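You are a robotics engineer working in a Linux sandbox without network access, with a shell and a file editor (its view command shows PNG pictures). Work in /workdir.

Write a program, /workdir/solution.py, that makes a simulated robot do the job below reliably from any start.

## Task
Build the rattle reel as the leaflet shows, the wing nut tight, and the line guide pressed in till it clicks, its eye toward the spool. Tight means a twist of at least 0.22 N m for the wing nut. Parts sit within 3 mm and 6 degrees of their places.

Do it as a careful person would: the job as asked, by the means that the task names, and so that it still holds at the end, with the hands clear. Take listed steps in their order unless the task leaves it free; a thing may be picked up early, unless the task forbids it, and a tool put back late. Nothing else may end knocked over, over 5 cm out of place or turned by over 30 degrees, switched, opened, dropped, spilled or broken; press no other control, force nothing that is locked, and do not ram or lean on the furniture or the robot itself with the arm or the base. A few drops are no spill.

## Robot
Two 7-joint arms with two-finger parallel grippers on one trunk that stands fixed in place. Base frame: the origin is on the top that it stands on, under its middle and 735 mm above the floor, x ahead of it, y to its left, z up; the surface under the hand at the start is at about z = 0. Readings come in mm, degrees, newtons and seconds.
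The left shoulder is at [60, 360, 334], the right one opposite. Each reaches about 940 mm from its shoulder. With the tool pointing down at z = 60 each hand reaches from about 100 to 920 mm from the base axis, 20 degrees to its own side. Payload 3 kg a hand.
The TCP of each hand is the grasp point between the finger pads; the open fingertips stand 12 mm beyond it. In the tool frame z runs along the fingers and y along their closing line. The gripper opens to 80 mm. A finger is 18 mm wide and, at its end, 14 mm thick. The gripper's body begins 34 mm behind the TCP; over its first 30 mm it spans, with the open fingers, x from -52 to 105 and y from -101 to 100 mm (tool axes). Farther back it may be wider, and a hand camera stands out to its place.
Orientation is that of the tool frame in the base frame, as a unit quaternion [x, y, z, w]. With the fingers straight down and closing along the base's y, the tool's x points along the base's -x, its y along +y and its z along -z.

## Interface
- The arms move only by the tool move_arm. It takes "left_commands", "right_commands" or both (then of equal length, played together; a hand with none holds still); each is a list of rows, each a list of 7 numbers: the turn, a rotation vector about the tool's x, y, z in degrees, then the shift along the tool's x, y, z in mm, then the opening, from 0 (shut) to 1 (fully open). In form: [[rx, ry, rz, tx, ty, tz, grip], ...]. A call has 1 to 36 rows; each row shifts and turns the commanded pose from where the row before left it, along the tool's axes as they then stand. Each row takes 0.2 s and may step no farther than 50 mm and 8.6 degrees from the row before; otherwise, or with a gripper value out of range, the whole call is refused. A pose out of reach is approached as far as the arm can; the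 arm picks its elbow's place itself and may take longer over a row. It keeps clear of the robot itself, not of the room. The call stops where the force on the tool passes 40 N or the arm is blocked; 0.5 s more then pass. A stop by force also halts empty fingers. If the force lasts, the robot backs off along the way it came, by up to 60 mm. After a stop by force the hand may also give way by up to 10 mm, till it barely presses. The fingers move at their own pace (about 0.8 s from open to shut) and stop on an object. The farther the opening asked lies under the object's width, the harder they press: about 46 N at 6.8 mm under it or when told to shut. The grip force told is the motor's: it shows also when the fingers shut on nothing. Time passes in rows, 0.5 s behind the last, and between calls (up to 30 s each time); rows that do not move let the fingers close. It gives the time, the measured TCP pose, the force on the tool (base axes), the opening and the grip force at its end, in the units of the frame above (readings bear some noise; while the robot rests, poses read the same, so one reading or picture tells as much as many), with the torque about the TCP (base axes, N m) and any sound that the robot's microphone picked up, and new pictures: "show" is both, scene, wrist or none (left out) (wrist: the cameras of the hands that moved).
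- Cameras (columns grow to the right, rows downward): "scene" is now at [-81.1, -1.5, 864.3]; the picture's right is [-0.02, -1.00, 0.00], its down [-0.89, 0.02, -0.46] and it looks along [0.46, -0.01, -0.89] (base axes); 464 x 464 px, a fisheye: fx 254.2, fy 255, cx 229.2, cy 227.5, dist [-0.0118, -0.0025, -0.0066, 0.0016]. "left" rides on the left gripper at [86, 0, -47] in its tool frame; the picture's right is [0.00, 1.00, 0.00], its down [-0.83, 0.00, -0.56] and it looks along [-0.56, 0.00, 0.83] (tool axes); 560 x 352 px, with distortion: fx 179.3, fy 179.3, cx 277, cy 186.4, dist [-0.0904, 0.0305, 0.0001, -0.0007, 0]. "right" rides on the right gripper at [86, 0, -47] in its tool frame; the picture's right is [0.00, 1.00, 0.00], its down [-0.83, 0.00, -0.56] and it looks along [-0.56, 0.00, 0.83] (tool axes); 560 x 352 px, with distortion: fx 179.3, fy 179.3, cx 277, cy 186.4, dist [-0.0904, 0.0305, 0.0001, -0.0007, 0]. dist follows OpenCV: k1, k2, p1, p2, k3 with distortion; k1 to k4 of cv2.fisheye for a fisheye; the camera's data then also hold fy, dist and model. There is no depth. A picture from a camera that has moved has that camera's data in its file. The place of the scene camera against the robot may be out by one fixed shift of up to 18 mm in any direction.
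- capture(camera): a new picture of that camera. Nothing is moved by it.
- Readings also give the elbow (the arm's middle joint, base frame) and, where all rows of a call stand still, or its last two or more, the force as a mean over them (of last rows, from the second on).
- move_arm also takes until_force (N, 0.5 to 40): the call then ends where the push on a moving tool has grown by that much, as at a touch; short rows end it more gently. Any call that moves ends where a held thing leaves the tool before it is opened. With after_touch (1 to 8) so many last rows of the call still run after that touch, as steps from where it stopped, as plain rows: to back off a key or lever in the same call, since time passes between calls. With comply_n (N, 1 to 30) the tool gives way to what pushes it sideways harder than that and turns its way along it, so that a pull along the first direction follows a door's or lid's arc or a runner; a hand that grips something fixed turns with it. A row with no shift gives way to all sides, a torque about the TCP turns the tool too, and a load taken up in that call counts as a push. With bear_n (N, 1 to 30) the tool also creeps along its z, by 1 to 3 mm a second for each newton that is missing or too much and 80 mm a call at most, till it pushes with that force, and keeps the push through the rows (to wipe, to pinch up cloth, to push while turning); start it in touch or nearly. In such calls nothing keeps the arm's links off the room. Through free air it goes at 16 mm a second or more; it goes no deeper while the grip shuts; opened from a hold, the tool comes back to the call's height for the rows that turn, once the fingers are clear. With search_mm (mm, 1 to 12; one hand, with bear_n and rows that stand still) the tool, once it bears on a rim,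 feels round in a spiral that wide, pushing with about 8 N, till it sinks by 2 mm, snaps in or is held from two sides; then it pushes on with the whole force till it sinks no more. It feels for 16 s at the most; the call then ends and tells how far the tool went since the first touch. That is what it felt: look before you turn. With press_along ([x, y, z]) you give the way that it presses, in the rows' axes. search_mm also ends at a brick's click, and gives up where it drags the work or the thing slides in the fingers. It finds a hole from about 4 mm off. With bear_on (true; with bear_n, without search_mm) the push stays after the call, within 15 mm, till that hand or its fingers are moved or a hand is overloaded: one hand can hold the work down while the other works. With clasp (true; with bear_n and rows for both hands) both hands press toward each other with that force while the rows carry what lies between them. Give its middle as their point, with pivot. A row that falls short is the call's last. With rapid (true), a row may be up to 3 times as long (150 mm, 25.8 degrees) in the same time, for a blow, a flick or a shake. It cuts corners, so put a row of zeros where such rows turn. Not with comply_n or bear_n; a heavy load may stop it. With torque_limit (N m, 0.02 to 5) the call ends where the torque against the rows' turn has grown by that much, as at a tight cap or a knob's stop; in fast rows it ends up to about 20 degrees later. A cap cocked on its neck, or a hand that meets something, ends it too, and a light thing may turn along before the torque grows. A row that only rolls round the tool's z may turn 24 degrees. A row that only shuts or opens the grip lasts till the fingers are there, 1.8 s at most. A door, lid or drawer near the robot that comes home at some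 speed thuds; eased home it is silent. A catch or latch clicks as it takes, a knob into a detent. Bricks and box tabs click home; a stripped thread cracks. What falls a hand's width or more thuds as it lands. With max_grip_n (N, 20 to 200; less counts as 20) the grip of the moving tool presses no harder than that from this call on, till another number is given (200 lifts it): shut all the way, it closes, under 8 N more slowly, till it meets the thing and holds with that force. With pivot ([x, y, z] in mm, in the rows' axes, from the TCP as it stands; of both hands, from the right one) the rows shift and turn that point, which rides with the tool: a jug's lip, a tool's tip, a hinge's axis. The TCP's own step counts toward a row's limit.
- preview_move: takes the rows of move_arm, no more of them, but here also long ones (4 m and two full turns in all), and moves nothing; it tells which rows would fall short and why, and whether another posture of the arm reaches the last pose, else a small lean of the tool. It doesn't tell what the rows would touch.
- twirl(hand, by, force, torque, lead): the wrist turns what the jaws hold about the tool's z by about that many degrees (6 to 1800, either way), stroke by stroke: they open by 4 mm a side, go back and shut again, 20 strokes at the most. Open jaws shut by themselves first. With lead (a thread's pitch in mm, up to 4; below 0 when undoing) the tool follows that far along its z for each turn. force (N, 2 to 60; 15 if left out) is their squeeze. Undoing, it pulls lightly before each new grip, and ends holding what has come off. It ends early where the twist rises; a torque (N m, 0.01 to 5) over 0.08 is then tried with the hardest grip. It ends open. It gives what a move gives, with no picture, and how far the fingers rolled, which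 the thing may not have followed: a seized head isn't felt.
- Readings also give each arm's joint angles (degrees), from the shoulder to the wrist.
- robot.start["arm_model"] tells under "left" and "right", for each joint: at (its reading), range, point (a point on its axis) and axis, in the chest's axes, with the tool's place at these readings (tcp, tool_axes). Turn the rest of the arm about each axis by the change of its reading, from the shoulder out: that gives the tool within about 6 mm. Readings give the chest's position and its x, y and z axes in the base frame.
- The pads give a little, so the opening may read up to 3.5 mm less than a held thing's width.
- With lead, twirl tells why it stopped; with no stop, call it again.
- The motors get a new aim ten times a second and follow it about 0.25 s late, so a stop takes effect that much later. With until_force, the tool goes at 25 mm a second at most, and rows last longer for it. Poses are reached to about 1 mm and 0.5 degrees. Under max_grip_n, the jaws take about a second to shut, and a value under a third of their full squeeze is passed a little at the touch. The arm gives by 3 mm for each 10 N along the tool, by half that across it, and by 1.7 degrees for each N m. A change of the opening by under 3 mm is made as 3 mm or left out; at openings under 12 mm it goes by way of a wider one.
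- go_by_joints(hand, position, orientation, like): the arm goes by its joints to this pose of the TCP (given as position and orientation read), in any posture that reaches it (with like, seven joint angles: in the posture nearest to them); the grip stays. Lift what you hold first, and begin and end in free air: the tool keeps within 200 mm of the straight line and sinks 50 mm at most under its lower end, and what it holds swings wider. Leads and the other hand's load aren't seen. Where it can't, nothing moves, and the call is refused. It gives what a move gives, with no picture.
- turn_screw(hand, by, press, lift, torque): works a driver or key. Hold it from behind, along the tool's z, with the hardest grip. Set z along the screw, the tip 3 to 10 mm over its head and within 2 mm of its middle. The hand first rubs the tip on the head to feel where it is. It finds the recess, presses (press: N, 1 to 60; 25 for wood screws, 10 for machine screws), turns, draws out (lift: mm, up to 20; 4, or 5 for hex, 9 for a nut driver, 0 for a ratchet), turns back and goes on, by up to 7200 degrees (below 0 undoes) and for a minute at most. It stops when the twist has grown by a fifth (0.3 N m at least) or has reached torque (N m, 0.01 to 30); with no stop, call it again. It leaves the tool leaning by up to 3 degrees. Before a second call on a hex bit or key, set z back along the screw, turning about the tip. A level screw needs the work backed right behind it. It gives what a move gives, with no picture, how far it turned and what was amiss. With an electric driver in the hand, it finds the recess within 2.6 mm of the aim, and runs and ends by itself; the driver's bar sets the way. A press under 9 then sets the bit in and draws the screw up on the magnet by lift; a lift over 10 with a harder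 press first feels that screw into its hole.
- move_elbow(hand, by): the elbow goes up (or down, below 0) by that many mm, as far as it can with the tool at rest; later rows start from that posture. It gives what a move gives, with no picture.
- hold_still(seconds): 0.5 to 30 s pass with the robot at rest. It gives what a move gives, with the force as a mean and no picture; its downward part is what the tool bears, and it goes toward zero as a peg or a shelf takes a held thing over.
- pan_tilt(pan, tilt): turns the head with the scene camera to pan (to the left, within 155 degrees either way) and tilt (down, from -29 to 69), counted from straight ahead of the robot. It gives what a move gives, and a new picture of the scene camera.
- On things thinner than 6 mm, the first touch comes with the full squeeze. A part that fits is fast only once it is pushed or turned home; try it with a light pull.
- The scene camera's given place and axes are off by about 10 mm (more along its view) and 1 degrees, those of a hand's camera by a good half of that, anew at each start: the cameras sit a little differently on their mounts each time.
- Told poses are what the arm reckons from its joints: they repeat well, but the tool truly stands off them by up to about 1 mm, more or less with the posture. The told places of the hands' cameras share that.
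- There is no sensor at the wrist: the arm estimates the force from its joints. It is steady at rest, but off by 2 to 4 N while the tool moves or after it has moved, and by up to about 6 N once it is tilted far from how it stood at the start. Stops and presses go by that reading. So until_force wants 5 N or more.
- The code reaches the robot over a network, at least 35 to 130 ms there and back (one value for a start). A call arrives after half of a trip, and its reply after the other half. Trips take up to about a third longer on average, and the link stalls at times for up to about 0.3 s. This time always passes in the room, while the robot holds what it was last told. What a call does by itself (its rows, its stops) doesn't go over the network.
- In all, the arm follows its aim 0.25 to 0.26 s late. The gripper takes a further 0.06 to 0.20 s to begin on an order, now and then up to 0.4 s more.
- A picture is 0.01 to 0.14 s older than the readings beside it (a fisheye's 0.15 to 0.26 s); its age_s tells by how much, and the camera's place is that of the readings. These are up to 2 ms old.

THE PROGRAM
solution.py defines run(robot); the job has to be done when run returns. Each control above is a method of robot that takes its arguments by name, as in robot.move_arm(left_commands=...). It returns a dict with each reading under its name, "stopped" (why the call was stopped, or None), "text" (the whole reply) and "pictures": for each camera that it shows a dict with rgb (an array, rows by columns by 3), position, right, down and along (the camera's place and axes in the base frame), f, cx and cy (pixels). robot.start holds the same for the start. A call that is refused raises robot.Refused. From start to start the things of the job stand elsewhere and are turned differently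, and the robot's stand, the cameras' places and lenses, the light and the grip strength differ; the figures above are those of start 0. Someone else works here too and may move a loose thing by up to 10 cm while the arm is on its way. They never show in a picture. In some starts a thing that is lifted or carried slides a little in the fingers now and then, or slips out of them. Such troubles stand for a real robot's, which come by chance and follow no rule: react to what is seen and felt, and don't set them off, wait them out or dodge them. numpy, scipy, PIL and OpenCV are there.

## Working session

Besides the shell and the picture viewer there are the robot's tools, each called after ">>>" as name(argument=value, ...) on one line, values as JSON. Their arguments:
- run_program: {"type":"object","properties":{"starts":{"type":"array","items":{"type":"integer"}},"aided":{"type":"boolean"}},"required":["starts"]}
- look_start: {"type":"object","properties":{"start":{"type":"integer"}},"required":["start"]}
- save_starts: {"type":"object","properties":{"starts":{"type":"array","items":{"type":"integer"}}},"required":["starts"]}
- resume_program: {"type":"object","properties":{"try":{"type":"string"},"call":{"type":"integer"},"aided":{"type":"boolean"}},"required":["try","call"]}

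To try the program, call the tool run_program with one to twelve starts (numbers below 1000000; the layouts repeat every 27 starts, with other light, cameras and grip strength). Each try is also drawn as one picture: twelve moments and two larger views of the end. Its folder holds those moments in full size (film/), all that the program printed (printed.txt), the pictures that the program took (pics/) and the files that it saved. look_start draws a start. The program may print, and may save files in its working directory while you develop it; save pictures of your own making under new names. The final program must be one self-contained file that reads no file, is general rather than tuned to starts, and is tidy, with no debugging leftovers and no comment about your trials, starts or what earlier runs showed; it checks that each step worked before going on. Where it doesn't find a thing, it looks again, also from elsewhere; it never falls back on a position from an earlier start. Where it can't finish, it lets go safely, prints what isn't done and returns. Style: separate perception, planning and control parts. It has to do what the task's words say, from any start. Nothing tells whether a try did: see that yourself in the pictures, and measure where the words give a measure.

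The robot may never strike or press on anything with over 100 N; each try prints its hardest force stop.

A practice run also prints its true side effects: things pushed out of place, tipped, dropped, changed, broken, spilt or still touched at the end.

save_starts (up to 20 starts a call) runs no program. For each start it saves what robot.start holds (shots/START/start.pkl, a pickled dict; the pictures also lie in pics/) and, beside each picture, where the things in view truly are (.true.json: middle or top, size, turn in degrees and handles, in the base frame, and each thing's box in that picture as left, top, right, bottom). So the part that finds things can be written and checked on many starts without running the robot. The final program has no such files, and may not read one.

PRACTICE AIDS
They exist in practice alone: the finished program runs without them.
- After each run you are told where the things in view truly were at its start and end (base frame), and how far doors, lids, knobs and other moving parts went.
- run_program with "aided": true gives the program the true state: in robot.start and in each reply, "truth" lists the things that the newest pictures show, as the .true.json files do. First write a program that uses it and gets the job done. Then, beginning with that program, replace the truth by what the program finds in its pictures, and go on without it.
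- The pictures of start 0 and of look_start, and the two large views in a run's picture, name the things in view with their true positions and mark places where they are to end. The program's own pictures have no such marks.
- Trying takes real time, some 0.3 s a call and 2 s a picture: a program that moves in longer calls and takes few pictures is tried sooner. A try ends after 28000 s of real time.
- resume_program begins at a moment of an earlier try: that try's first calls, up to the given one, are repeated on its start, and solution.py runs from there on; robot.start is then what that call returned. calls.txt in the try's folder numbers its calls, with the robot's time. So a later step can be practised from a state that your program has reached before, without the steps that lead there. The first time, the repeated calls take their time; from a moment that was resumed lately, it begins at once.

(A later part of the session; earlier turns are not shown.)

```bash
cd /workdir; cat src/e_plan.py
```

```text
# ======================================================================================
# Planning: room, reach and routes
# ======================================================================================

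class Relief:
    """The height of all that stands on the table, on a 1 mm grid, grown sideways by some margins."""

    MARGINS = (1, 3, 6, 12)
    CORNER, CELLS = np.array([-250.0, -950.0]), np.array([1350, 1600])

    def __init__(self, bodies):
        hulls = [body.pose(hull) for body in bodies for hull in body.shape.hulls]
        hulls.sort(key=lambda hull: hull[:, 2].max())
        levels = [np.zeros(self.CELLS[::-1], np.float32) for _ in self.MARGINS]
        for hull in hulls:
            outline = cv2.convexHull(np.rint((hull[:, :2] - self.CORNER) * 8).astype(np.int32))
            top = max(float(hull[:, 2].max()), 0.0)
            for margin, level in zip(self.MARGINS, levels):
                cv2.fillConvexPoly(level, outline, top, cv2.LINE_8, 3)
                if margin > 1:
                    cv2.polylines(level, [outline], True, top, 2 * margin - 1, cv2.LINE_8, 3)
        self.levels = np.array(levels).reshape(len(levels), -1)

    def rise(self, points):
        """How far the points must rise to be clear, for each margin (below 0: room to spare)."""
        col, row = (np.clip(points[:, k] - self.CORNER[k] + 0.5, 0, self.CELLS[k] - 1).astype(int) for k in (0, 1))
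        return (self.levels.take(row * self.CELLS[0] + col, 1) - points[:, 2]).max(1)


@functools.lru_cache(maxsize=None)
def palm_points():
    """Points on the hand behind the fingers, with some room to spare."""
    shape = Shape().solid_box((-22, -103, -62), (22, 103, -32)).solid_box((-32, -103, -104), (32, 103, -62))
    shape.solid_box((-56, -19, -90), (-22, 19, -43.5))
    shape.solid_box((-35, -12, -8), (35, 12, 8), Pose([55, 0, -80.5], turn(EY, -21)))
    shape.solid_box((-16, -17, -16), (16, 17, 17), Pose([92.4, 0, -67], turn(EY, -34)))
    points = np.vstack([shape.skin(6.0), Shape().solid_cylinder(52, -180, -104).skin(14.0)])
    return points[shape.distance(points + 2 * EZ) > -1.5]


@functools.lru_cache(maxsize=64)
def finger_points(opening, shut):
    """Points on all that the fingers sweep from the opening to where they shut."""
    shape = Shape()
    for side in (-1, 1):
        inner, outer = side * shut / 2, side * opening / 2
        shape.solid_box((-9, inner, -6.5), (9, outer + side * 14.5, FINGERTIP))
        shape.solid_box((-10.5, inner + side * 8, -14), (10.5, outer + side * 21, -6.5))
        shape.solid_box((-10.5, inner + side * 12, -34), (10.5, outer + side * 26.5, -14))
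    return shape.skin(3.0)


class Chain:
    """An arm's joints: in what posture it holds a pose of the tool, and how hard that is."""

    BALL = unit([p for p in itertools.product((-1, 0, 1), repeat=3) if any(p)])

    def __init__(self, start, hand):
        model = start["arm_model"][hand]
        chest = Pose(start["chest position"], np.array(start["chest axes"]).T)
        self.rest, self.limits = np.array(model["at"], float), np.array(model["range"], float).T
        self.points, self.axes = chest(model["point"]), np.array(model["axis"]) @ chest.R.T
        self.tool = chest @ Pose(model["tcp"], np.array(model["tool_axes"]).T)
        self.shoulder = self.points[0]
        self.roll_sense = -np.sign(self.axes[6] @ self.tool.axis)

    def forward(self, joints):
        """Points and axes of the joints, and places and axes of the tool, for rows of joint angles."""
        R, t = np.tile(np.eye(3), (len(joints), 1, 1)), np.zeros((len(joints), 3))
        points, axes = [], []
        for k in range(7):
            points.append(R @ self.points[k] + t)
            axes.append(R @ self.axes[k])
            spin = Rotation.from_rotvec(axes[k] * (joints[:, [k]] - self.rest[k]), degrees=True).as_matrix()
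            R, t = spin @ R, points[k] + np.einsum("nij,nj->ni", spin, t - points[k])
        return np.stack(points, 1), np.stack(axes, 1), R @ self.tool.p + t, R @ self.tool.R

    def postures(self, poses):
        """Joint angles for the poses with the elbow up, and a strain that is infinite out of reach."""
        p, R = np.array([pose.p for pose in poses]), np.array([pose.R for pose in poses])
        joints = np.tile([0.0, 15.0, 0.0, 120.0, 0.0, 45.0, 0.0], (len(poses), 1))
        bearing = np.array([self.bearing(pose) - self.bearing(self.tool) for pose in poses])
        twist = np.array([twist_of(pose.R) - twist_of(self.tool.R) for pose in poses])
        joints[:, 0] = self.rest[0] + self.axes[0, 2] * bearing
        joints[:, 6] = self.rest[6] + self.roll_sense * (twist - bearing)
        for _ in range(25):
            points, axes, at, facing = self.forward(joints)
            miss = np.c_[p - at, 300 * Rotation.from_matrix(R @ facing.transpose(0, 2, 1)).as_rotvec()]
            J = np.concatenate([np.cross(axes, at[:, None] - points), 300 * axes], 2) * [[1], [1], [0], *[[1]] * 4]
            pull = np.linalg.solve(J.transpose(0, 2, 1) @ J + 150 * np.eye(6), miss[:, :, None])
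            joints += np.clip(np.degrees(J @ pull)[:, :, 0], -20, 20)
            joints[:, 3] = joints[:, 3].clip(30, 185)
        middle = self.limits.mean(0)
        joints[:, 6] = middle[6] + wrap(joints[:, 6] - middle[6])
        room = np.minimum(joints - self.limits[0], self.limits[1] - joints)
        room[:, 3] = np.minimum(room[:, 3] + 8, joints[:, 3] - 38)
        folded = np.maximum(joints[:, 3] - self.limits[1, 3] + 8, 0) / 8
        strain = (np.maximum(1 - room / [20, 20, 20, 18, 60, 20, 60], 0) ** 2).sum(1) + folded ** 2
        for centre, back, need in ((self.shoulder * [1, -1, 0], 210, 210), (self.shoulder * [1, -1, 0], 100, 170),
                                   (0 * EZ, 210, 165)):
            gap = np.linalg.norm((p - back * R[:, :, 2] - centre)[:, :2], axis=1)
            strain += (np.maximum(need - gap, 0) / 18) ** 2
        return joints, np.where((np.linalg.norm(miss, axis=1) < 3) & (room.min(1) > 2), strain, np.inf)

    def bearing(self, pose):
        return heading_of(pose([0, 0, -210]) - self.shoulder)

    def link_points(self, joints):
        """For each posture, points on the wrist and the forearm."""
        points, axes, _, _ = self.forward(joints)
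        elbow, wrist, flange = points[:, 3], points[:, 5], points[:, 6]
        head = flange + axes[:, 6] * ((wrist - flange) * axes[:, 6]).sum(1, keepdims=True)
        balls = [(head, 72), (wrist, 85), (0.7 * wrist + 0.3 * elbow, 85), (0.35 * wrist + 0.65 * elbow, 75)]
        return np.concatenate([centre[:, None] + r * self.BALL for centre, r in balls], 1)


def twist_of(R):
    """The heading of a tool, once it is swung back to point straight down."""
    return heading_of(turn_between(R[:, 2], -EZ) @ -R[:, 0])


def sweep(chain, start, goal, roll):
    """Poses from start to goal, turning the way round in which the last joint rolls by about roll."""
    wanted = chain.roll_sense * roll + chain.bearing(goal) - chain.bearing(start)
    first = twist_of(start.R)
    twist = wanted + wrap(twist_of(goal.R) - first - wanted)
    swings = [Rotation.from_matrix(turn_between(-EZ, pose.axis)).as_rotvec() for pose in (start, goal)]
    count = 1 + int(max(np.linalg.norm(goal.p - start.p) / 42, abs(twist) / 7.5,
                        np.degrees(np.linalg.norm(swings[1] - swings[0])) / 7.5))
    return [Pose(start.p + t * (goal.p - start.p),
                 Rotation.from_rotvec((1 - t) * swings[0] + t * swings[1]).as_matrix() @ tool_down(first + t * twist))
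            for t in np.arange(1, count + 1) / count]


def routes(chain, joints, start, goal, cloud, relief, floor, hubs):
    """Ways from start to goal that go up, across and down, clear of everything; the shortest first."""
    for hub in [None, *hubs]:
        stops = [goal]
        if hub is not None:
            halfway = sweep(chain, start, goal, chain.postures([goal])[0][0, 6] - joints[6])
            stops.insert(0, Pose([*hub[:2], max(start.p[2], goal.p[2])], tool_down(twist_of(halfway[len(halfway) // 2].R))))
        way, roll = [start], joints[6]
        for stop, posture in zip(stops, chain.postures(stops)[0]):
            way += sweep(chain, way[-1], stop, posture[6] - roll)
            roll = posture[6]
        links = chain.link_points(chain.postures(way)[0])
        heights = []
        for pose, link in zip(way, links):
            points = pose(cloud)
            rise = max(relief.rise(points)[-1] + 10, floor - points[:, 2].min(), relief.rise(link)[0])
            heights.append(pose.p[2] + rise)
        heights = np.array(heights)
        ends = np.linspace(max(start.p[2], heights[0]), max(goal.p[2], heights[-1]), len(way))
        level = np.maximum(ends, np.minimum(np.maximum.accumulate(heights), np.maximum.accumulate(heights[::-1])[::-1]))
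        if level.max() < 460:
            yield [Pose([*pose.p[:2], z], pose.R) for pose, z in zip(way, level)] + [goal]


# ======================================================================================
# Planning: grips
# ======================================================================================

class Hold(NamedTuple):
    """Where a part is pinched to be fitted."""

    width: float            # between the pads
    height: float           # of the pinch on the part's axis
    depth: float            # of the pinch along the fingers, from the TCP
    first: float = 0.0      # a heading of the tool, in the part's frame, that it can be pinched from
    period: int = 15        # of these headings


# The hubs of the halves have facets, and turn in the fingers unless they are pinched on two of them.
HOLDS = {
    "spacer": Hold(24, 7, 7),
    "bushing": Hold(12.5, 60, 4),
    "red half": Hold(22, 38.5, 6, 7.5),
    "bell": Hold(14, 10.5, 7),
    "rung": Hold(9.9, 45, 6),
    "cream half": Hold(26, 20, 6.5, 7.5),
    "washer": Hold(26, 1.5, 7.5),
    "wing nut": Hold(17.8, 5.8, 8, 0, 180),
    "guide": Hold(12.6, 33, 5, 0, 180),
}
LEANS = (0, 10, -10, 20, -20, 31, -31, 43, -43, 54, -54, 66, -66)
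ROOM_TO_TAKE, ROOM_TO_LEAVE = 14.0, 8.0
TOO_HARD = 14.0


class Grip(NamedTuple):
    """The tool and the middle of the pinch, in the frame of the part that is held."""

    pose: Pose
    pinch: np.ndarray
    width: float
    cost: float = 0.0


class Goal(NamedTuple):
    """The poses in which a part may be put down, each with a cost."""

    seats: list
    costs: list
    fall: float = 0.0       # how far above the seat it may be let go
    fall_cost: float = 0.1  # for each mm of that
    square: bool = False    # whether the tool has to stand on the part's axis


class Transfer(NamedTuple):
    """One way to take a part to its goal."""

    hand: str
    grip: Grip
    seat: Pose
    fall: float
    cost: float


@functools.lru_cache(maxsize=None)
def fitting_grips(name):
    """All grips by the part's hold in which only the pads touch it."""
    hold, grips = HOLDS[name], []
    hand = np.vstack([finger_points(hold.width + ROOM_TO_TAKE, hold.width + 3.6), palm_points()])
    for lean, side, shallow in itertools.product(LEANS, (0, 2.5, -2.5, 4.5, -4.5, 6, -6), (0, 2)):
        clear = {}
        for heading in np.arange(hold.first, 360, hold.period):
            R = tool_down(heading, lean)
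            pose = Pose(hold.height * EZ - R @ [side, 0, hold.depth + shallow], R)
            alike = heading % PERIODS.get(name, hold.period)
            if alike not in clear:
                clear[alike] = SHAPES[name].distance(pose(hand)).min() > 1.45
            if clear[alike]:
                grips.append(Grip(pose, hold.height * EZ, hold.width, abs(lean) / 25 + (side / 4) ** 2 + 0.3 * shallow))
    return grips


def rough_grips(part, ground):
    """Pinches of any two opposite spots of a small part as it lies: enough to shift it or stand it up."""
    skin, grips = part.pose(part.shape.skin(1.3)), []
    first = part.pose.yaw % 15 if part.pose.tilt > 10 or part.name in PERIODS else 0.0
    for heading, lean in itertools.product(first + np.arange(0, 360, 15), (0, 15, -15, 31, -30, -43)):
        R = tool_down(heading, lean)
        points = (skin - part.middle) @ R
        for x, tip in itertools.product(np.arange(-18, 19, 1.0), ground + np.array([1.0, 4.0, BOARD_TOP + 2])):
            z = (tip + 9 * abs(R[2, 0]) - part.middle[2] - R[2, 0] * x) / R[2, 2] - FINGERTIP
            between = points[(np.abs(points[:, 0] - x) < 9.3) & (points[:, 2] - z < FINGERTIP + 0.3)] - [x, 0, z]
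            if pinch := opposite_spots(between):
                middle, width = pinch
                tool = Pose(part.middle + R @ [x, middle[1], z], R)
                spot, rim = tool(middle * [1, 0, 1]), min(9 - abs(middle[0]), FINGERTIP - middle[2], 6.0)
                cost = 2 + abs(lean) / 40 + (6 - rim) ** 2 / 8 + np.linalg.norm(spot - part.middle) / 10
                cost += 0.1 * abs(middle[0]) + 2.5 * (part.pose.tilt > 45 and abs(R[:, 1] @ part.pose.R[:, 0]) < 0.99)
                grips.append(Grip(part.pose.inverse() @ tool, part.pose.local(spot), width, cost))
    return grips


def opposite_spots(points):
    """Where pads that close along y meet the points, if they do so opposite each other: (middle, width)."""
    if len(points) < 30:
        return None
    low, high = points[:, 1].min(), points[:, 1].max()
    on_pad = points[(np.abs(points[:, 0]) < 6.5) & (points[:, 2] < FINGERTIP - 2.3) & (points[:, 2] > -4)]
    sides = [on_pad[np.abs(on_pad[:, 1] - y) < 0.35] for y in (low, high)]
    if not all(len(side) for side in sides) or high - low > 50:
        return None
    gaps = np.linalg.norm((sides[0][:, None] - sides[1])[:, :, ::2], axis=2)
    if gaps.min() > 4.5:
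        return None
    k, m = np.nonzero(gaps < gaps.min() + 1)
    return (sides[0][k] + sides[1][m]).mean(0) / 2, round(high - low)


def room_cost(relief, tool, fingers, fall, fall_cost):
    """What it costs to have the hand so near to things, and how far it is best raised for that."""
    if tool.axis[2] > -0.38 or abs(tool.R[2, 1]) > 0.45:
        return np.inf, 0.0
    rise = np.maximum(relief.rise(tool(fingers))[:3, None] + 0.9, relief.rise(tool(palm_points()))[1:] + 0.5).clip(0)
    cost = np.where(rise <= fall, np.add.outer([1.5, 0.3, 0.0], [1.0, 0.25, 0.0]) + fall_cost * rise, np.inf)
    return cost.min() + 4 * abs(tool.R[2, 1]), rise.ravel()[cost.argmin()]


def efforts(grips, frames, arms, relief, room, fall=0.0, fall_cost=0.0):
    """For each grip on a part in each frame: the tool's axes, each arm's cost, and the fall."""
    tools = [frame @ grip.pose for grip in grips for frame in frames]
    axes = np.array([tool.R.ravel() for tool in tools])
    widths = np.repeat([grip.width for grip in grips], len(frames))

    def groups(*columns):
        return np.unique(np.rint(np.c_[columns] + 0.123), axis=0, return_index=True, return_inverse=True)[1:]

    firsts, group = groups(20 * axes, [3 * tool.p for tool in tools], widths)
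    near, falls = np.array([room_cost(relief, tools[k], finger_points(widths[k] + room, widths[k]), fall, fall_cost)
                            for k in firsts])[group.ravel()].T
    costs, usable = np.tile(near, (len(arms), 1)), np.flatnonzero(np.isfinite(near))
    if len(usable):
        firsts, group = groups(20 * axes[usable], [frames[k % len(frames)].p for k in usable])
        poses = [tools[k].shifted(height * EZ) for height in (0, 90) for k in usable[firsts]]
        for cost, arm in zip(costs, arms):
            joints, strain = arm.chain.postures(poses)
            cost[usable] += (2 * strain + np.abs(joints[:, 6] - arm.joints[6]) / 500).reshape(2, -1).max(0)[group.ravel()]
    shape = (len(grips), len(frames))
    return axes.reshape(*shape, 9), costs.reshape(-1, *shape), falls.reshape(shape)


class Choices:
    """The ways to take a part to a goal, ranked by the room for the hand and the ease of the arm."""

    def __init__(self, part, goal, scene, arms, grips, most=None, held=False):
        """most limits the grips that are tried at the goal; held says that the part is in the hand already."""
        self.part, self.goal, self.arms = part, goal, arms
        relief = Relief(scene.solids(without=part))
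        self.pick_axes, picks, _ = efforts(grips, [part.pose], arms, relief, ROOM_TO_TAKE)
        picks = picks[:, :, 0] + np.add.outer([0.6 * arm.parked for arm in arms], [grip.cost for grip in grips])
        picks = np.zeros_like(picks) if held else picks
        kept = np.argsort(picks.min(0))[:max((picks.min(0) < TOO_HARD).sum(), 1)]
        if most:
            kinds = np.c_[8 * self.pick_axes[kept, 0], [grips[k].width / 10 for k in kept]]
            firsts = np.unique(np.rint(kinds), axis=0, return_index=True)[1]
            kept = kept[np.sort(firsts)][:most]
        self.grips, self.picks, self.pick_axes = [grips[k] for k in kept], picks[:, kept], self.pick_axes[kept, 0]
        self.place_axes, self.places, self.falls = efforts(self.grips, goal.seats, arms, relief, ROOM_TO_LEAVE,
                                                           goal.fall, goal.fall_cost)
        self.places += goal.costs

    def best(self):
        total = self.picks[:, :, None] + self.places
        a, g, s = np.unravel_index(total.argmin(), total.shape)
        if total[a, g, s] < TOO_HARD:
            return Transfer(self.arms[a].hand, self.grips[g], self.goal.seats[s], self.falls[g, s], total[a, g, s])
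        return None

    def reject(self, transfer, placing):
        """Rules out the pick or the placing of this transfer, and makes those like it dearer."""
        frame, axes, costs = ((transfer.seat, self.place_axes, self.places) if placing else
                              (self.part.pose, self.pick_axes, self.picks))
        gaps = np.degrees(np.linalg.norm(axes - (frame.R @ transfer.grip.pose.R).ravel(), axis=-1)) / np.sqrt(2)
        costs[[arm.hand for arm in self.arms].index(transfer.hand)] += np.where(gaps < 3, np.inf, 3 * np.exp(-(gaps / 40) ** 2))

    def avoid(self, seat):
        """Makes this seat, and those like it, dearer."""
        for k, other in enumerate(self.goal.seats):
            gap = np.linalg.norm(other.p - seat.p) / 40 + np.linalg.norm(other.R - seat.R)
            self.places[:, :, k] += np.inf if other is seat else 2 * np.exp(-gap ** 2)


def free_spots(part, scene, arms, count):
    """Level places on the board or the bracket with room round them, within easy reach of both arms."""
    relief = Relief(scene.solids(without=part))
    spots = scene.board.pose(grid(120, 10, (2 * EX, EY)))
    spots[:, 2] = scene.ground(spots)
    foot = np.hypot(*part.shape.corners[:, :2].T).max()
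    round_about = np.array([r * toward(a) for r in np.linspace(0, 1, 6) for a in range(0, 360, 20)])
    spots = np.array([spot for spot in spots
                      if np.linalg.norm(spot - part.middle) > 40 and spot[2] < 40
                      and np.ptp(scene.ground(spot + 0.9 * foot * round_about)) < 1
                      and relief.rise(spot + (part.shape.radius + 12) * round_about)[2] < 1]).reshape(-1, 3)
    if not len(spots):
        return []
    costs = np.array([max(relief.rise(spot + 110 * round_about)[0] - 35, 0) / 60 for spot in spots])
    for arm in arms:
        poses = [Pose(spot + 70 * EZ, tool_down(heading_of(spot - arm.chain.shoulder))) for spot in spots]
        costs += np.minimum(arm.chain.postures(poses)[1], 3)
    chosen = []
    for spot in spots[np.argsort(costs)]:
        if len(chosen) < count and all(np.linalg.norm(spot - other) > 55 for other in chosen):
            chosen.append(spot)
    return chosen


def goal_aside(part, scene, arms):
    """Places to put a part down for a new grip: on its foot, or tipped so little that it drops onto it."""
    tilts, fall = {0: 0.0}, 3.0
    if part.pose.tilt > 45:
        tilts = {0: 0.0, round(part.pose.tilt): 6.0}
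        if part.shape.middle[2] < 12:
            tilts, fall = {12: 0.0, 26: 0.7, round(part.pose.tilt): 6.0}, 36.0
    spots = free_spots(part, scene, arms, 5)
    stances = [(turn(EZ, yaw) @ turn(EX, tilt), tilts[tilt]) for tilt in tilts for yaw in range(0, 360, 30)]
    return Goal([resting(part.shape, spot, R) for spot in spots for R, _ in stances],
                [0.15 * k + cost for k in range(len(spots)) for _, cost in stances], fall, fall_cost=0.1)


def plan(part, goal, scene, arms, detours=2, shortcut=True):
    """Choices that take the part to the goal, or else aside to where it can be taken from; or None."""
    grips = fitting_grips(part.name)
    square = [grip for grip in grips if np.hypot(*grip.pose([0, 0, -100])[:2]) < 1]
    direct = Choices(part, goal, scene, arms, square if goal.square else grips)
    best = direct.best() if shortcut else None
    if not detours or best and best.cost < 0.6 * TOO_HARD:
        return direct if best else None
    aside, start = goal_aside(part, scene, arms), part.pose
    if aside.seats:
        rough = rough_grips(part, scene.ground(part.middle[None])[0]) if part.shape.radius < 40 else []
        aside = Choices(part, aside, scene, arms, grips + rough, most=40)
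        for _ in range(6):
            transfer = aside.best()
            if transfer is None or best and transfer.cost > best.cost - 2:
                break
            lying = transfer.seat.tilt > 45
            foot = [*transfer.seat.p[:2], part.at(transfer.seat).lowest]
            part.pose = transfer.seat if lying else upright(foot, transfer.seat.yaw)
            onward = plan(part, goal, scene, arms, detours - 1 if lying else 0)
            part.pose = start
            if onward:
                return aside
            aside.avoid(transfer.seat)
    return direct if best else None


def viewpoints(place, arms, relief, heights=(70, 130)):
    """Arms and poses of their tools for a look at the place, the easiest first."""
    poses = [Pose(place + height * EZ, tool_down(heading, lean))
             for height in heights for heading in range(0, 360, 30) for lean in (-35, -15, 10)]
    poses = [pose for pose in poses
             if max(relief.rise(pose(points))[-1] for points in (palm_points(), finger_points(40, 40))) < -8]
    ranked = [(strain + 0.5 * arm.parked + pose.p[2] / 200 + abs(joints[6] - arm.joints[6]) / 400, arm, pose)
              for arm in arms if poses for pose, joints, strain in zip(poses, *arm.chain.postures(poses))]
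    return [(arm, pose) for cost, arm, pose in sorted(ranked, key=lambda item: item[0]) if cost < 5]
```

```bash
cd /workdir; cat src/d_detect.py
```

```text
# ======================================================================================
# Perception: the board, the cameras' mounts and the parts
# ======================================================================================

FOUND, SURE = 0.3, 0.6


def top_view(view, frame, half, step, z):
    """The picture laid flat on level z of the frame: (colours, which cells are in view)."""
    xs, ys = np.meshgrid(np.arange(-half[0], half[0] + 1, step), np.arange(-half[1], half[1] + 1, step))
    pixels, inside = view.project(frame(np.c_[xs.ravel(), ys.ravel(), np.full(xs.size, z)]))
    return view.colours(pixels).reshape(*xs.shape, 3), inside.reshape(xs.shape)


def find_board(view):
    """The blue parts board in the head's picture, to about 2 cm, or None."""
    step, middle = 5.0, np.array([350.0, 0.0, 0.0])
    xs, ys = np.meshgrid(np.arange(-310, 311, step), np.arange(-170, 171, step))
    on_board = (np.abs(xs) < BOARD_HALF[0]) & (np.abs(ys) < BOARD_HALF[1])
    cells = np.c_[xs.ravel(), ys.ravel(), np.full(xs.size, BOARD_TOP + 3)]
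    wood = (BOARD.distance(cells) < 1) | (BRACKET.distance(BRACKET_ON_BOARD.local(cells)) < 1)
    pattern = np.where(on_board & ~wood.reshape(xs.shape), 1.0, -1.0).astype(np.float32)
    best = (-1.0, None)
    for yaw in range(0, 180, 2):
        frame = upright(middle, yaw)
        colours, inside = top_view(view, frame, (750, 750), step, BOARD_TOP)
        blueness = np.log((colours[:, :, 2].clip(0) + 8) / (colours[:, :, 0].clip(0) + 8))
        blue = (np.clip(blueness / 0.15, 0, 1) * inside).astype(np.float32)
        for flip in (0, 180):
            scores = cv2.matchTemplate(blue, pattern[::-1, ::-1] if flip else pattern, cv2.TM_CCORR)
            _, score, _, corner = cv2.minMaxLoc(scores / (pattern > 0).sum())
            if score > best[0]:
                best = (score, upright(frame([corner[0] * step - 440, corner[1] * step - 580, 0]), yaw + flip))
    return best[1] if best[0] > 0.35 else None


def seat_camera_on_fingers(views):
    """A first, rough correction of a hand camera's place from where it sees the fingers."""
    view = views[0]
    for reach, step, blur in ((16, 1.6, 2.0), (2, 0.5, 1.0)):
        shifts = grid(reach, step, np.eye(3))
        score = sum(scan([v], Body(finger_marks(v.opening), v.tool), shifts @ v.pose.R.T, blur=blur,
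                         on_gripper=True) for v in views)
        view.mount.error = view.mount.error @ Pose(-shifts[score.argmax()])


def calibrate(views, board, bracket):
    """Fixes a hand camera's mount and the places of board and bracket; gives the share matched."""
    seat_camera_on_fingers(views)
    for view in views:
        seen = board.at(board.pose)
        for reach, step, blur in ((51, 3.0, 2.5), (4, 1.0, 1.0)):
            shifts = grid(reach, step)
            score = scan([view], seen, shifts, blur=blur)
            score += scan([view], bracket.at(seen.pose @ BRACKET_ON_BOARD), shifts, blur=blur)
            seen.pose = seen.pose.shifted(shifts[score.argmax()])
        view.drift = board.pose.p - seen.pose.p
    offset = np.median([view.drift for view in views], axis=0)
    board.pose = board.pose.shifted(-offset)
    for view in views:
        view.drift = np.zeros(3)
    loose = (5, 5, 2, 0, 0, 2)
    fit(views, [(board, loose)], reaches=(9, 7, 6, 5, 4, 3), mount=(3, 3, 3, 1, 1, 1), drift=0.1)
    bracket.pose = board.pose @ BRACKET_ON_BOARD
    return fit(views, [(board, loose), (bracket, loose)], reaches=(3, 2.5, 2, 1.5, 1.5),
               mount=(3, 3, 3, 1, 1, 1), drift=0.2)


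def locate_leaflet(views, scene):
    shifts = grid(48, 3.0, scene.board.pose.R.T[:2])
    tries = [scene.leaflet.at(scene.leaflet.pose.turned(turn(EZ, yaw))) for yaw in range(-6, 7)]
    scores = np.array([scan(views, body, shifts, [scene.board], blur=1.5) for body in tries])
    best, shift = np.unravel_index(scores.argmax(), scores.shape)
    if scores.max() > 0.4:
        scene.leaflet.pose = tries[best].pose.shifted(shifts[shift])
        fit(views, [(scene.leaflet, (5, 5, 0, 1, 0, 2), scene.leaflet.pose)], [scene.board])


def learn_board_colour(views, scene):
    points = scene.board.pose(grid(130, 13, (2 * EX, EY)) + (BOARD_TOP + 1) * EZ)
    tones = [view.colours(view.project(points[view.sees(points, scene.solids())])[0], view.tones) for view in views]
    views[0].mount.board_colour = np.median(np.vstack(tones), axis=0)


def overlap(views, body, others):
    """How well the body's outline and the patch of its colour cover each other, 0 to 1."""
    common = either = 0.0
    for view in views:
        pixels, inside = view.project(body.pose(body.shape.corners))
        if inside.mean() > 0.5:
            low, high = pixels.min(0), pixels.max(0)
            ticks = [np.linspace(a - 0.3 * (b - a), b + 0.3 * (b - a), 40) for a, b in zip(low, high)]
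            pixels = np.stack(np.meshgrid(*ticks), -1).reshape(-1, 2)
            rays, depth = view.rays(pixels), np.linalg.norm(body.middle - view.eye)
            depths = np.minimum(depth, (body.lowest + 3 - view.eye[2]) / np.minimum(rays[:, 2], -1e-3))
            seen = view.sees(view.eye + rays * depths[:, None], others, 1.0)
            covered = body.hides(view.eye, view.eye + 2 * depth * rays[seen])
            like = view.colours(pixels[seen], view.likeness(body.name))[:, 0].clip(0, 1)
            common += (like * covered).sum()
            either += np.maximum(like, covered).sum() + 0.1 * (~seen).sum()
    return common / max(either, 100.0)


def settle(views, body, others, sigmas, reach=0.0):
    """Lays the body on its picture from up to reach mm off; gives how well it agrees there, 0 to 1."""
    if reach:
        shifts = grid(reach, reach / 5)
        body.pose = body.pose.shifted(shifts[scan(views, body, shifts, others).argmax()])
    share = fit(views, [(body, sigmas, Pose(body.middle))], others, reaches=(4, 3, 2, 1.5))
    return float(np.sqrt(share * overlap(views, body, others)))


def colour_peaks(views, name, scene, frame, half, most):
    """Places within the area round the frame where the part's colour stands on the table in all views."""
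    step, shape = 3.0, SHAPES[name]
    xs, ys = np.meshgrid(np.arange(-half[0], half[0] + 1, step), np.arange(-half[1], half[1] + 1, step))
    points = frame(np.c_[xs.ravel(), ys.ravel(), np.zeros(xs.size)])
    size = np.ptp(shape.corners, axis=0)
    points[:, 2] = scene.ground(points) + min(size.min() / 2, 8.0)
    total, count = np.zeros(xs.size), np.zeros(xs.size)
    for view in views:
        seen = view.sees(points, scene.solids(), 1.0)
        seen[seen] = view.sees(points[seen], [scene.stand, scene.leaflet, Body(MASTS, Pose())], 6.0)
        total[seen] += view.colours(view.project(points[seen])[0], view.likeness(name))[:, 0]
        count += seen
    colour = (total / (count + 0.3)).reshape(xs.shape)
    blur = np.median(size) / 4 / step
    merit = cv2.GaussianBlur(colour, (0, 0), blur) - cv2.GaussianBlur(colour, (0, 0), 4 * blur)
    peaks = np.flatnonzero((merit >= cv2.dilate(merit, np.ones((int(4 * blur) | 3,) * 2))) & (merit > 0.1))
    return points[peaks[np.argsort(-merit.ravel()[peaks])][:most]]


def stances(name, place, scene):
    """The ways in which the part may rest with its middle over the place: lists of poses, with sigmas."""
    shape = SHAPES[name]
    foot = shape.corners[shape.corners[:, 2] < 1.5] * [1, 1, 0]
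    level = np.median(scene.ground(place + 0.4 * foot))
    slope = np.linalg.lstsq(np.c_[foot[:, :2], np.ones(len(foot))], scene.ground(place + foot), rcond=None)[0]
    place = np.array([*place[:2], level])
    spins = [turn(EZ, yaw) for yaw in range(0, PERIODS.get(name, 1), 6 if "half" in name else 12)]
    yield [resting(shape, place, R) for R in spins], (3, 3, 0.5, 0.7, 0.7, 6)
    if "half" in name and 0.03 < np.hypot(*slope[:2]) < 0.4:
        tipped = turn_between(EZ, unit([-slope[0], -slope[1], 1]))
        yield [Pose([*resting(shape, place, tipped).p[:2], slope[2] + 1], tipped @ R) for R in spins], (4, 4, 3, 5, 5, 6)
    if name == "wing nut":
        yield [resting(shape, place, turn(EZ, yaw) @ turn(EY, 20)) for yaw in range(0, 360, 15)], (3, 3, 2, 8, 8, 8)
    for tilt in LYING.get(name, [])[:1]:
        yield [resting(shape, place, turn(EZ, yaw) @ turn(EX, tilt)) for yaw in range(0, 360, 15)], (3, 3, 0.5, 1, 1, 10)


def recognise(views, name, place, scene):
    """The likeliest pose of such a part at about this place: (agreement, body)."""
    others, found = scene.solids(), []
    middle = np.array([*place[:2], scene.ground(place[None])[0] + 10])
    views = sorted((view for view in views if view.sees(middle[None], others)[0]),
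                   key=lambda view: np.linalg.norm(view.eye - middle))[:3]
    shifts = grid(*((12, 2.0) if "half" in name else (6, 1.2)))
    for poses, sigmas in stances(name, place, scene):
        bodies = [Body(SHAPES[name], pose, name) for pose in poses]
        scores = np.array([scan(views, body, shifts, others, most=150) for body in bodies])
        for k in np.argsort(-scores.max(1))[:3]:
            bodies[k].pose = bodies[k].pose.shifted(shifts[scores[k].argmax()])
            found.append((settle(views, bodies[k], others, sigmas), bodies[k]))
    return max(found, key=lambda item: item[0])


def refit_held(view, held, grip, others):
    """Finds how a part sits in the fingers now; gives the share of its edges that matched."""
    def pinch(body):
        across = view.tool.R[:, 1]
        return Pose(body.pose(grip.pinch), np.c_[unit(np.cross(across, -body.pose.axis)), across, -body.pose.axis])

    def refit(body):
        spin = 2.0 * (body.name in PERIODS)
        return fit([view], [(body, (0.5, 0.3, 1.0, 0.5, 2.0, spin), pinch(body))], others), body

    if "half" in held.name:
        turned = [held.at(held.pose @ Pose(R=turn(EZ, yaw))) for yaw in range(-20, 21, 2)]
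        held.pose = max(turned, key=lambda body: scan([view], body, np.zeros((1, 3)), others, most=600)[0]).pose
    frame = pinch(held)
    share, best = refit(held.at(held.pose))
    if share < SURE:
        shifts = grid(10, 1.0, (0.5 * frame.R[:, 0], frame.R[:, 2]))
        tries = [held.at(held.pose.turned(turn(frame.R[:, 1], tip), frame.p)) for tip in range(-42, 43, 3)]
        scores = np.array([scan([view], body, shifts, others) for body in tries])
        for k in np.argsort(-scores.max(1))[:3]:
            other_share, other = refit(tries[k].at(tries[k].pose.shifted(shifts[scores[k].argmax()])))
            if other_share > share + 0.08:
                share, best = other_share, other
    held.pose = best.pose
    return share


class Scene:
    """What the robot knows to stand on the table."""

    AREA = (400, 300)

    def __init__(self, board_pose):
        self.board = Body(BOARD, board_pose, "board")
        self.bracket = Body(BRACKET, board_pose @ BRACKET_ON_BOARD, "bracket")
        self.leaflet = Body(LEAFLET, board_pose @ LEAFLET_BEHIND_BOARD, "leaflet")
        self.stand = Body(STAND, Pose(), "stand")
        self.clutter, self.loose, self.built = [], [], []

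    def solids(self, without=None):
        fixed = [self.board, self.bracket, self.leaflet, self.stand]
        return [body for body in fixed + self.clutter + self.loose + self.built if body is not without]

    def ground(self, points):
        """The height of the broad, level top that lies under each point."""
        heights = np.zeros(len(points))
        for body in [self.board, self.bracket, *(b for b in self.built if "half" in b.name)]:
            for frame, *size in body.shape.boxes + body.shape.cylinders:
                q = np.abs((body.pose @ frame).local(points))[:, :2]
                if len(size) == 2:
                    on = (np.hypot(*q.T) < size[0]) & (size[0] > 20)
                else:
                    on = (q < size[0][:2]).all(1) & (size[0][:2].min() > 10)
                heights[on] = np.maximum(heights[on], body.pose(frame.p)[2] + np.atleast_1d(size[-1])[-1])
        return heights

    def register(self, view, focus, held):
        """Shifts the view till the fixed things, above all near the focus, lie on their pictures."""
        fixed = [(body, np.zeros(6)) for body in (self.board, self.bracket)]
        fit([view], fixed, self.solids() + held, reaches=(3, 2, 1.5, 1.5), drift=0.5, focus=focus)

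    def fitted(self, name):
        return next(body for body in [self.bracket, *self.built] if body.name == name)

    def refit_spool(self, view, held):
        """Follows the red half, which has some play and can turn on its bushing, with all that it carries."""
        red = self.fitted("red half")
        before = red.pose
        fit([view], [(red, (0.3, 0.3, 0.2, 0, 0, 3))], self.solids() + held)
        for body in self.built[self.built.index(red) + 1:]:
            body.pose = red.pose @ before.inverse() @ body.pose

    def search(self, views, name, count=1, near=None, reach=130, least=FOUND):
        """Looks for loose parts of this name, anywhere or near a place, and takes them into the scene."""
        frame, half = (self.board.pose, self.AREA) if near is None else (Pose(near), (reach, reach))
        found = [recognise(views, name, place, self) for place in colour_peaks(views, name, self, frame, half, count + 2)]
        taken = []
        for agreement, body in sorted(found, key=lambda item: -item[0]):
            if agreement > least and len(taken) < count and all(np.linalg.norm(body.middle - b.middle) > 12 for b in taken):
                taken.append(body)
        self.loose += taken
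        return taken

    def confirm(self, view, part):
        """Refits a loose part to a near view, or looks for it round about; tells whether it is still there."""
        seen = part.at(part.pose)
        spin = 4 if part.name in PERIODS or part.pose.tilt > 45 else 0
        tip = 2.0 if 3 < part.pose.tilt < 45 else 0.2
        self.agreement = agreement = settle([view], seen, self.solids(part), (3, 3, tip / 2, tip, tip, spin), 4.0)
        if agreement < SURE:
            self.loose.remove(part)
            if self.search([view], part.name, near=part.middle, least=max(FOUND, agreement + 0.1)) or agreement < FOUND:
                return False
            self.loose.append(part)
        part.pose = seen.pose
        return True
```

```bash
cd /workdir; cat src/a_head.py src/b_kit.py
```

```text
"""Builds the rattle reel with two arms.

The file has five parts: the kit's shapes, perception, planning, control and the job itself.
Lengths are in mm, forces in N, angles in degrees; poses are in the robot's base frame.
"""
import functools
import itertools
from typing import NamedTuple

import cv2
import numpy as np
from scipy.spatial.transform import Rotation

# ======================================================================================
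# Geometry
# ======================================================================================

EX, EY, EZ = np.eye(3)
HANDS = ("left", "right")


def unit(v):
    v = np.asarray(v, float)
    return v / np.maximum(np.linalg.norm(v, axis=-1, keepdims=True), 1e-12)


def turn(axis, degrees):
    return Rotation.from_rotvec(unit(axis) * np.radians(degrees)).as_matrix()


def turn_between(a, b):
    """The least rotation that takes direction a to direction b."""
    axis = np.cross(a, b)
    if np.linalg.norm(axis) < 1e-9:
        axis = np.cross(a, EX if abs(a[0]) < 0.9 else EY)
    return turn(axis, angle_between(a, b))


def angle_between(a, b):
    return float(np.degrees(np.arccos(np.clip(unit(a) @ unit(b), -1, 1))))


def heading_of(v):
    return float(np.degrees(np.arctan2(v[1], v[0])))


def toward(heading):
    return np.array([np.cos(np.radians(heading)), np.sin(np.radians(heading)), 0.0])


def wrap(angle, period=360.0):
    return (angle + period / 2) % period - period / 2


class Pose:
    """A rigid placement. pose(points) maps points out of it, a @ b chains two."""

    def __init__(self, p=(0, 0, 0), R=None):
        self.p = np.array(p, float)
        self.R = np.eye(3) if R is None else np.array(R, float)

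    def __call__(self, points):
        return np.asarray(points, float) @ self.R.T + self.p

    def __matmul__(self, other):
        return Pose(self(other.p), self.R @ other.R)

    def local(self, points):
        return (np.asarray(points, float) - self.p) @ self.R

    def inverse(self):
        return Pose(-self.p @ self.R, self.R.T)

    def shifted(self, step):
        return Pose(self.p + step, self.R)

    def turned(self, R, about=None):
        about = self.p if about is None else about
        return Pose(about + R @ (self.p - about), R @ self.R)

    @property
    def axis(self):
        return self.R[:, 2]

    @property
    def yaw(self):
        return heading_of(self.R[:, 0])

    @property
    def tilt(self):
        return angle_between(self.axis, EZ)


def upright(p, yaw=0.0):
    return Pose(p, turn(EZ, yaw))


def tool_down(heading, lean=0.0):
    """Tool axes with the camera looking along the heading; a lean swings the fingers that way."""
    return turn(EZ, heading) @ np.diag([-1.0, 1.0, -1.0]) @ turn(EY, -lean)


class Shape:
    """Edges that a thing shows and the solids that it fills, in its own frame."""

    def __init__(self):
        self.rings, self.walls, self.lines = [], [], []
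        self.cylinders, self.boxes = [], []

    def ring(self, r, z, at=(0, 0), dark=False, frame=None):
        self.rings.append(((frame or Pose()) @ Pose([*at, z]), r, dark))
        return self

    def wall(self, r0, z0, r1, z1, at=(0, 0)):
        self.walls.append((np.array([*at, 0.0]), r0, z0, r1, z1))
        return self

    def line(self, *corners):
        corners = np.array(corners, float)
        self.lines += zip(corners[:-1], corners[1:])
        return self

    def solid_cylinder(self, r, z0, z1, at=(0, 0), frame=None):
        self.cylinders.append(((frame or Pose()) @ Pose([*at, (z0 + z1) / 2]), r, (z1 - z0) / 2))
        return self

    def solid_box(self, low, high, frame=None):
        low, high = np.minimum(low, high), np.maximum(low, high)
        self.boxes.append(((frame or Pose()) @ Pose((low + high) / 2), (high - low) / 2))
        return self

    def cylinder(self, r, z0, z1, at=(0, 0), foot=True):
        if foot:
            self.ring(r, z0, at)
        return self.ring(r, z1, at).wall(r, z0, r, z1, at).solid_cylinder(r, z0, z1, at)

    def block(self, low, high):
        (x0, y0, _), (x1, y1, z) = low, high
        return self.line((x0, y0, z), (x1, y0, z), (x1, y1, z), (x0, y1, z), (x0, y0, z)).solid_box(low, high)

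    def edges(self, eye):
        """Points on the edges seen from the eye, their tangents, and 1 where the inside is dark."""
        points, tangents, dark = [], [], []
        for frame, r, is_dark in self.rings:
            a = np.linspace(0, 2 * np.pi, int(np.clip(5 * r, 16, 120)), endpoint=False)
            points.append(frame(r * np.c_[np.cos(a), np.sin(a), 0 * a]))
            tangents.append(np.c_[-np.sin(a), np.cos(a), 0 * a] @ frame.R.T)
            dark.append(np.full(len(a), float(is_dark)))
        segments = list(self.lines)
        for centre, r0, z0, r1, z1 in self.walls:
            gap = eye - centre
            r_at_eye = r0 + (r1 - r0) * (gap[2] - z0) / (z1 - z0)
            spread = np.degrees(np.arccos(np.clip(r_at_eye / max(np.hypot(*gap[:2]), 1e-6), -1, 1)))
            for side in (-1, 1):
                out = toward(heading_of(gap) + side * spread)
                segments.append((centre + r0 * out + z0 * EZ, centre + r1 * out + z1 * EZ))
        for k, (a, b) in enumerate(segments):
            length = np.linalg.norm(b - a)
            count = int(np.clip(length / (1.2 if k >= len(self.lines) or length < 30 else 3.0), 3, 70))
            points.append(a + np.outer((np.arange(count) + 1) / (count + 1), b - a))
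            tangents.append(np.tile(unit(b - a), (count, 1)))
            dark.append(np.zeros(count))
        return np.vstack(points), np.vstack(tangents), np.concatenate(dark)

    def spheres(self):
        """Middles and radii of spheres round the solids, the boxes first."""
        return (np.array([solid[0].p for solid in self.boxes + self.cylinders]).reshape(-1, 3),
                np.array([np.linalg.norm(half) for _, half in self.boxes] +
                         [np.hypot(r, half) for _, r, half in self.cylinders]))

    def hides(self, eye, points, grow=0.0):
        """Which of the points lie behind or inside this shape's solids."""
        hidden = np.zeros(len(points), bool)
        middles, radii = self.spheres[0] - eye, self.spheres[1] + 2 * abs(grow)
        near = (middles ** 2).sum(1) - (unit(points - eye) @ middles.T) ** 2 < radii ** 2
        for k in np.flatnonzero(near.any(0)):
            frame, *size = (self.boxes + self.cylinders)[k]
            start = frame.local(eye)
            way = frame.local(points[near[:, k]]) - start + 1e-9
            t0, t1 = (-size[-1] - grow - start) / way, (size[-1] + grow - start) / way
            enter, leave = np.minimum(t0, t1), np.maximum(t0, t1)
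            if len(size) == 2:
                a, b = (way[:, :2] ** 2).sum(1), way[:, :2] @ start[:2]
                root = np.sqrt(np.maximum(b * b - a * (start[:2] @ start[:2] - (size[0] + grow) ** 2), 0))
                enter[:, :2], leave[:, :2] = ((-b - root) / a)[:, None], ((-b + root) / a)[:, None]
            hidden[near[:, k]] |= np.maximum(enter.max(1), 0) < np.minimum(leave.min(1), 1)
        return hidden

    def hulls(self):
        """For each solid, the corner points that span it."""
        signs = np.array(list(itertools.product((-1, 1), repeat=3)))
        rim = np.array([toward(a) + side * EZ for a in range(0, 360, 15) for side in (-1, 1)])
        return ([frame(signs * half) for frame, half in self.boxes] +
                [frame(rim * [r, r, half]) for frame, r, half in self.cylinders])

    def corners(self):
        return np.vstack(self.hulls)

    @property
    def middle(self):
        return (self.corners.min(0) + self.corners.max(0)) / 2

    @property
    def radius(self):
        return np.linalg.norm(self.corners - self.middle, axis=1).max()

    def skin(self, step):
        """Points on the faces of the solids, at most a step apart."""
        def ticks(half):
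            return np.linspace(-half, half, int(2 * half / step) + 2)

        points = []
        for frame, half in self.boxes:
            q = np.stack(np.meshgrid(*map(ticks, half)), -1).reshape(-1, 3)
            points.append(frame(q[(np.abs(q) > half - 1e-6).any(1)]))
        for frame, r, half in self.cylinders:
            around = np.array([toward(a) for a in np.linspace(0, 360, int(6.3 * r / step) + 6, endpoint=False)])
            points += [frame(r * around + z * EZ) for z in ticks(half)]
            points += [frame(x * around + z * EZ) for z in (-half, half) for x in np.arange(step / 2, r, step)]
        return np.vstack(points)

    def distance(self, points):
        """Signed distance of the points from this shape's solids."""
        best = np.full(len(points), np.inf)
        gaps = [np.abs(frame.local(points)) - half for frame, half in self.boxes]
        for frame, r, half in self.cylinders:
            q = frame.local(points)
            gaps.append(np.c_[np.hypot(q[:, 0], q[:, 1]) - r, np.abs(q[:, 2]) - half])
        for gap in gaps:
            best = np.minimum(best, np.linalg.norm(np.maximum(gap, 0), axis=1) + np.minimum(gap.max(1), 0))
        return best


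class Body:
    """A shape at a pose."""

    def __init__(self, shape, pose, name=""):
        self.shape, self.pose, self.name = shape, pose, name

    def at(self, pose):
        return Body(self.shape, pose, self.name)

    @property
    def middle(self):
        return self.pose(self.shape.middle)

    @property
    def lowest(self):
        return self.pose(self.shape.corners)[:, 2].min()

    @property
    def highest(self):
        return self.pose(self.shape.corners)[:, 2].max()

    def hides(self, eye, points, grow=0.0):
        return self.shape.hides(self.pose.local(eye), self.pose.local(points), grow)

    def distance(self, points):
        return self.shape.distance(self.pose.local(points))


def resting(shape, place, R):
    """The pose of a shape that is turned so, with its middle over the place and its lowest point on it."""
    body = Body(shape, Pose(place - R @ shape.middle, R))
    return body.pose.shifted((place[2] - body.lowest) * EZ)


# ======================================================================================
# The kit and the robot: shapes in their own frames (a part's origin is the middle of its foot)
# ======================================================================================

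BOARD_TOP = 12.0
BOARD_HALF = (280.0, 140.0)
BRACKET_ON_BOARD = Pose([0, -45, BOARD_TOP])
LEAFLET_BEHIND_BOARD = Pose([10, 168, 0])
BRACKET_TOP = 19.0
AXLE_AT, AXLE_TOP = (22.5, 0.0), 116.0
GUIDE_HOLE_AT = (-57.5, 0.0)
DISC_RADIUS, DISC_TOP = 52.0, 12.0
RUNG_HOLES = [38.1 * toward(60 * k)[:2] for k in range(6)]
BELL_PINS = [22.0 * toward(30 + 120 * k)[:2] for k in range(3)]
PIN_TOP = 41.0

# Where the board holds the parts that have a holder.
HOLDERS = {
    "bushing": [(0, 80, 12)],
    "washer": [(60, 80, 20)],
    "rung": [(x, y, 16) for x in (150, 200, 250) for y in (35, 90)],
    "guide": [(250, -95, 18)],
}


def board_shape():
    shape = Shape().block((-BOARD_HALF[0], -BOARD_HALF[1], 0), (*BOARD_HALF, BOARD_TOP))
    for y in (35, 90):
        shape.block((130, y - 13, 12), (270, y + 13, 30))
    shape.block((237, -108, 12), (263, -82, 27))
    for end, side in itertools.product((-1, 1), repeat=2):
        shape.block((end * 53.5, -45 + side * 38.5, 12), (end * 83.5, -45 + side * 48.5, 20))
    for end in (-1, 1):
        shape.block((end * 83.5, -70, 12), (end * 93.5, -20, 20))
    for x in (150, 200, 250):
        shape.solid_cylinder(1.6, 12, 22, (x, -35))
    shape.solid_cylinder(3.5, 12, 22, (-60, 80)).solid_cylinder(3.5, 12, 34, (0, 80))
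    return shape.solid_cylinder(3.5, 12, 26, (60, 80)).solid_cylinder(8, 12, 20, (60, 80))


def bracket_shape():
    shape = Shape().block((-82.3, -37.4, 0), (82.3, 37.4, BRACKET_TOP))
    return shape.cylinder(4, BRACKET_TOP, AXLE_TOP - 0.7, AXLE_AT).ring(4, BRACKET_TOP, GUIDE_HOLE_AT, dark=True)


def spool_shape(hub_radius, height, pins=()):
    shape = Shape().cylinder(DISC_RADIUS, 0, DISC_TOP).cylinder(hub_radius, DISC_TOP, height)
    shape.ring(6.5, height, dark=True)
    for at in RUNG_HOLES:
        shape.ring(5.1, DISC_TOP - (0.7 if pins else 0.0), at, dark=True)
    for at in pins:
        shape.wall(1.5, DISC_TOP, 1.5, PIN_TOP - 1, at).solid_cylinder(1.5, DISC_TOP, PIN_TOP, at)
    return shape


def bell_shape():
    shape = Shape().ring(8.5, 0.5).ring(4.0, 17.4).ring(2.3, 17.9, dark=True)
    profile = [(8.5, 0.5), (7.25, 5.0), (6.8, 12.0), (5.7, 15.5), (4.1, 17.3)]
    for (r0, z0), (r1, z1) in zip(profile, profile[1:]):
        shape.wall(r0, z0, r1, z1).solid_cylinder(r1, 0, z1)
    return shape.solid_cylinder(8.5, 0, 0.8).solid_cylinder(7.8, 0, 2.5)


def nut_shape():
    shape = Shape().cylinder(8.9, 0, 10.3).ring(4.0, 10.3, dark=True).ring(4.0, 0, dark=True)
    for side in (-1, 1):
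        wing = Pose([side * 13.9, 0, 14.1], turn(EX, 90))
        shape.ring(6.45, -1.9, frame=wing).ring(6.45, 1.9, frame=wing).solid_cylinder(6.45, -1.9, 1.9, frame=wing)
    return shape


def guide_shape():
    shape = Shape().ring(6.3, 9).wall(6.3, 9, 6.3, 42).solid_cylinder(6.3, 9, 43).solid_cylinder(4, 0, 9)
    eye = Pose([0, 0, 52], turn(EY, 90))
    for x in (-3.15, 3.15):
        shape.ring(9, x, frame=eye).ring(4.5, x, frame=eye)
    return shape.solid_cylinder(9, -3.15, 3.15, frame=eye)


def leaflet_shape():
    """The sheet leans back from its foot, which is the origin."""
    sheet = Pose(R=turn(EX, 63))
    shape = Shape().line(*sheet([(-210, 0, 0), (-210, 297, 0), (210, 297, 0), (210, 0, 0), (-210, 0, 0)]))
    for y in range(0, 297, 27):
        shape.solid_box((-210, y, -6), (210, y + 27, 0), sheet)
    return shape


def stand_shape():
    """The feet of the head's mast and of the arms."""
    shape = Shape().solid_cylinder(48, 0, 140).solid_box((-105, -28, 85), (78, 28, 115))
    for y in (-360, 360):
        shape.solid_cylinder(75, 0, 140, (60, y))
        shape.solid_box((-95, y - 100, 0), (95, y + 100, 25)).solid_box((-95, y - 75, 0), (60, y + 75, 140))
    return shape


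BOARD = board_shape()
LEAFLET = leaflet_shape()
STAND = stand_shape()
MASTS = Shape().solid_cylinder(35, 0, 900).solid_cylinder(75, 0, 400, (60, 360)).solid_cylinder(75, 0, 400, (60, -360))
BRACKET = bracket_shape()
SHAPES = {
    "spacer": Shape().cylinder(12, 0, 12).ring(4.2, 12, dark=True).ring(4.2, 0, dark=True),
    "bushing": Shape().cylinder(6.2, 0.7, 68.3).ring(4.3, 68.3, dark=True),
    "red half": spool_shape(11, 44, BELL_PINS),
    "bell": bell_shape(),
    "rung": Shape().cylinder(4.95, 1.2, 50.8),
    "cream half": spool_shape(13, 24),
    "washer": Shape().cylinder(12.9, 0, 3).ring(4.4, 3),
    "wing nut": nut_shape(),
    "guide": guide_shape(),
}

# How a part can come to rest other than on its foot: by how much it is then tipped over its x axis.
LYING = {"spacer": [90], "bushing": [90], "bell": [97], "rung": [90], "wing nut": [123, -123], "guide": [90]}
# The turn about its axis after which a part looks the same; round parts aren't listed.
PERIODS = {"red half": 120, "cream half": 60, "wing nut": 180, "guide": 180}

# Colours against the board's, as logarithms of red / green, blue / green and green: the usual one,
# and how it changes from shade to light.
COLOURS = {
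    "board": ((0.0, 0.0, -0.05), (0.0, 0.0, 0.3)),
    "table": ((0.29, -0.42, 0.3), (-0.03, 0.09, 0.25)),
    "spacer": ((0.16, -0.16, 0.6), (0.0, 0.02, 0.2)),
    "bushing": ((0.52, -0.45, -0.8), (-0.09, 0.15, 0.1)),
    "red half": ((0.95, -0.2, -0.5), (-0.3, 0.04, 0.4)),
    "bell": ((0.39, -0.92, -0.12), (-0.07, 0.22, 0.3)),
    "rung": ((0.29, -0.41, 0.42), (-0.03, 0.05, 0.2)),
    "cream half": ((0.18, -0.22, 0.55), (-0.01, 0.03, 0.2)),
    "washer": ((0.15, -0.09, -0.77), (0.0, 0.0, 0.12)),
    "wing nut": ((0.16, -0.14, 0.1), (0.0, 0.02, 0.35)),
    "guide": ((-0.4, -0.52, -0.07), (0.1, 0.08, 0.15)),
    "cloth": ((0.62, -0.62, 0.05), (-0.1, 0.12, 0.3)),
}

CAMERA_IN_TOOL = Pose([85.7, 0.0, -47.6], turn(EY, -34.2) @ turn(EZ, 90))
FINGERTIP = 12.3
FULL_OPENING = 80.0


@functools.lru_cache(maxsize=64)
def gripper_shape(opening):
    shape = Shape().solid_box((-23, -102, -60), (23, 102, -33))
    for side in (-1, 1):
        y = side * opening / 2
        shape.solid_box((-9, y, -6.5), (9, y + side * 14.5, FINGERTIP))
        shape.solid_box((-10.5, y + side * 8, -14), (10.5, y + side * 21, -6.5))
        shape.solid_box((-10.5, y + side * 12, -34), (10.5, y + side * 26.5, -14))
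    return shape


def finger_marks(opening):
    """The borders between the black pads and the white fingers."""
    shape = Shape()
    for side in (-1, 1):
        y = side * (opening / 2 + 9.0)
        out = y + side * 5.3
        shape.line((-7, y, -6.5), (9, y, -6.5), (9, y, 9.3), (9, out, 9.3), (9, out, -6.5))
    return shape
```

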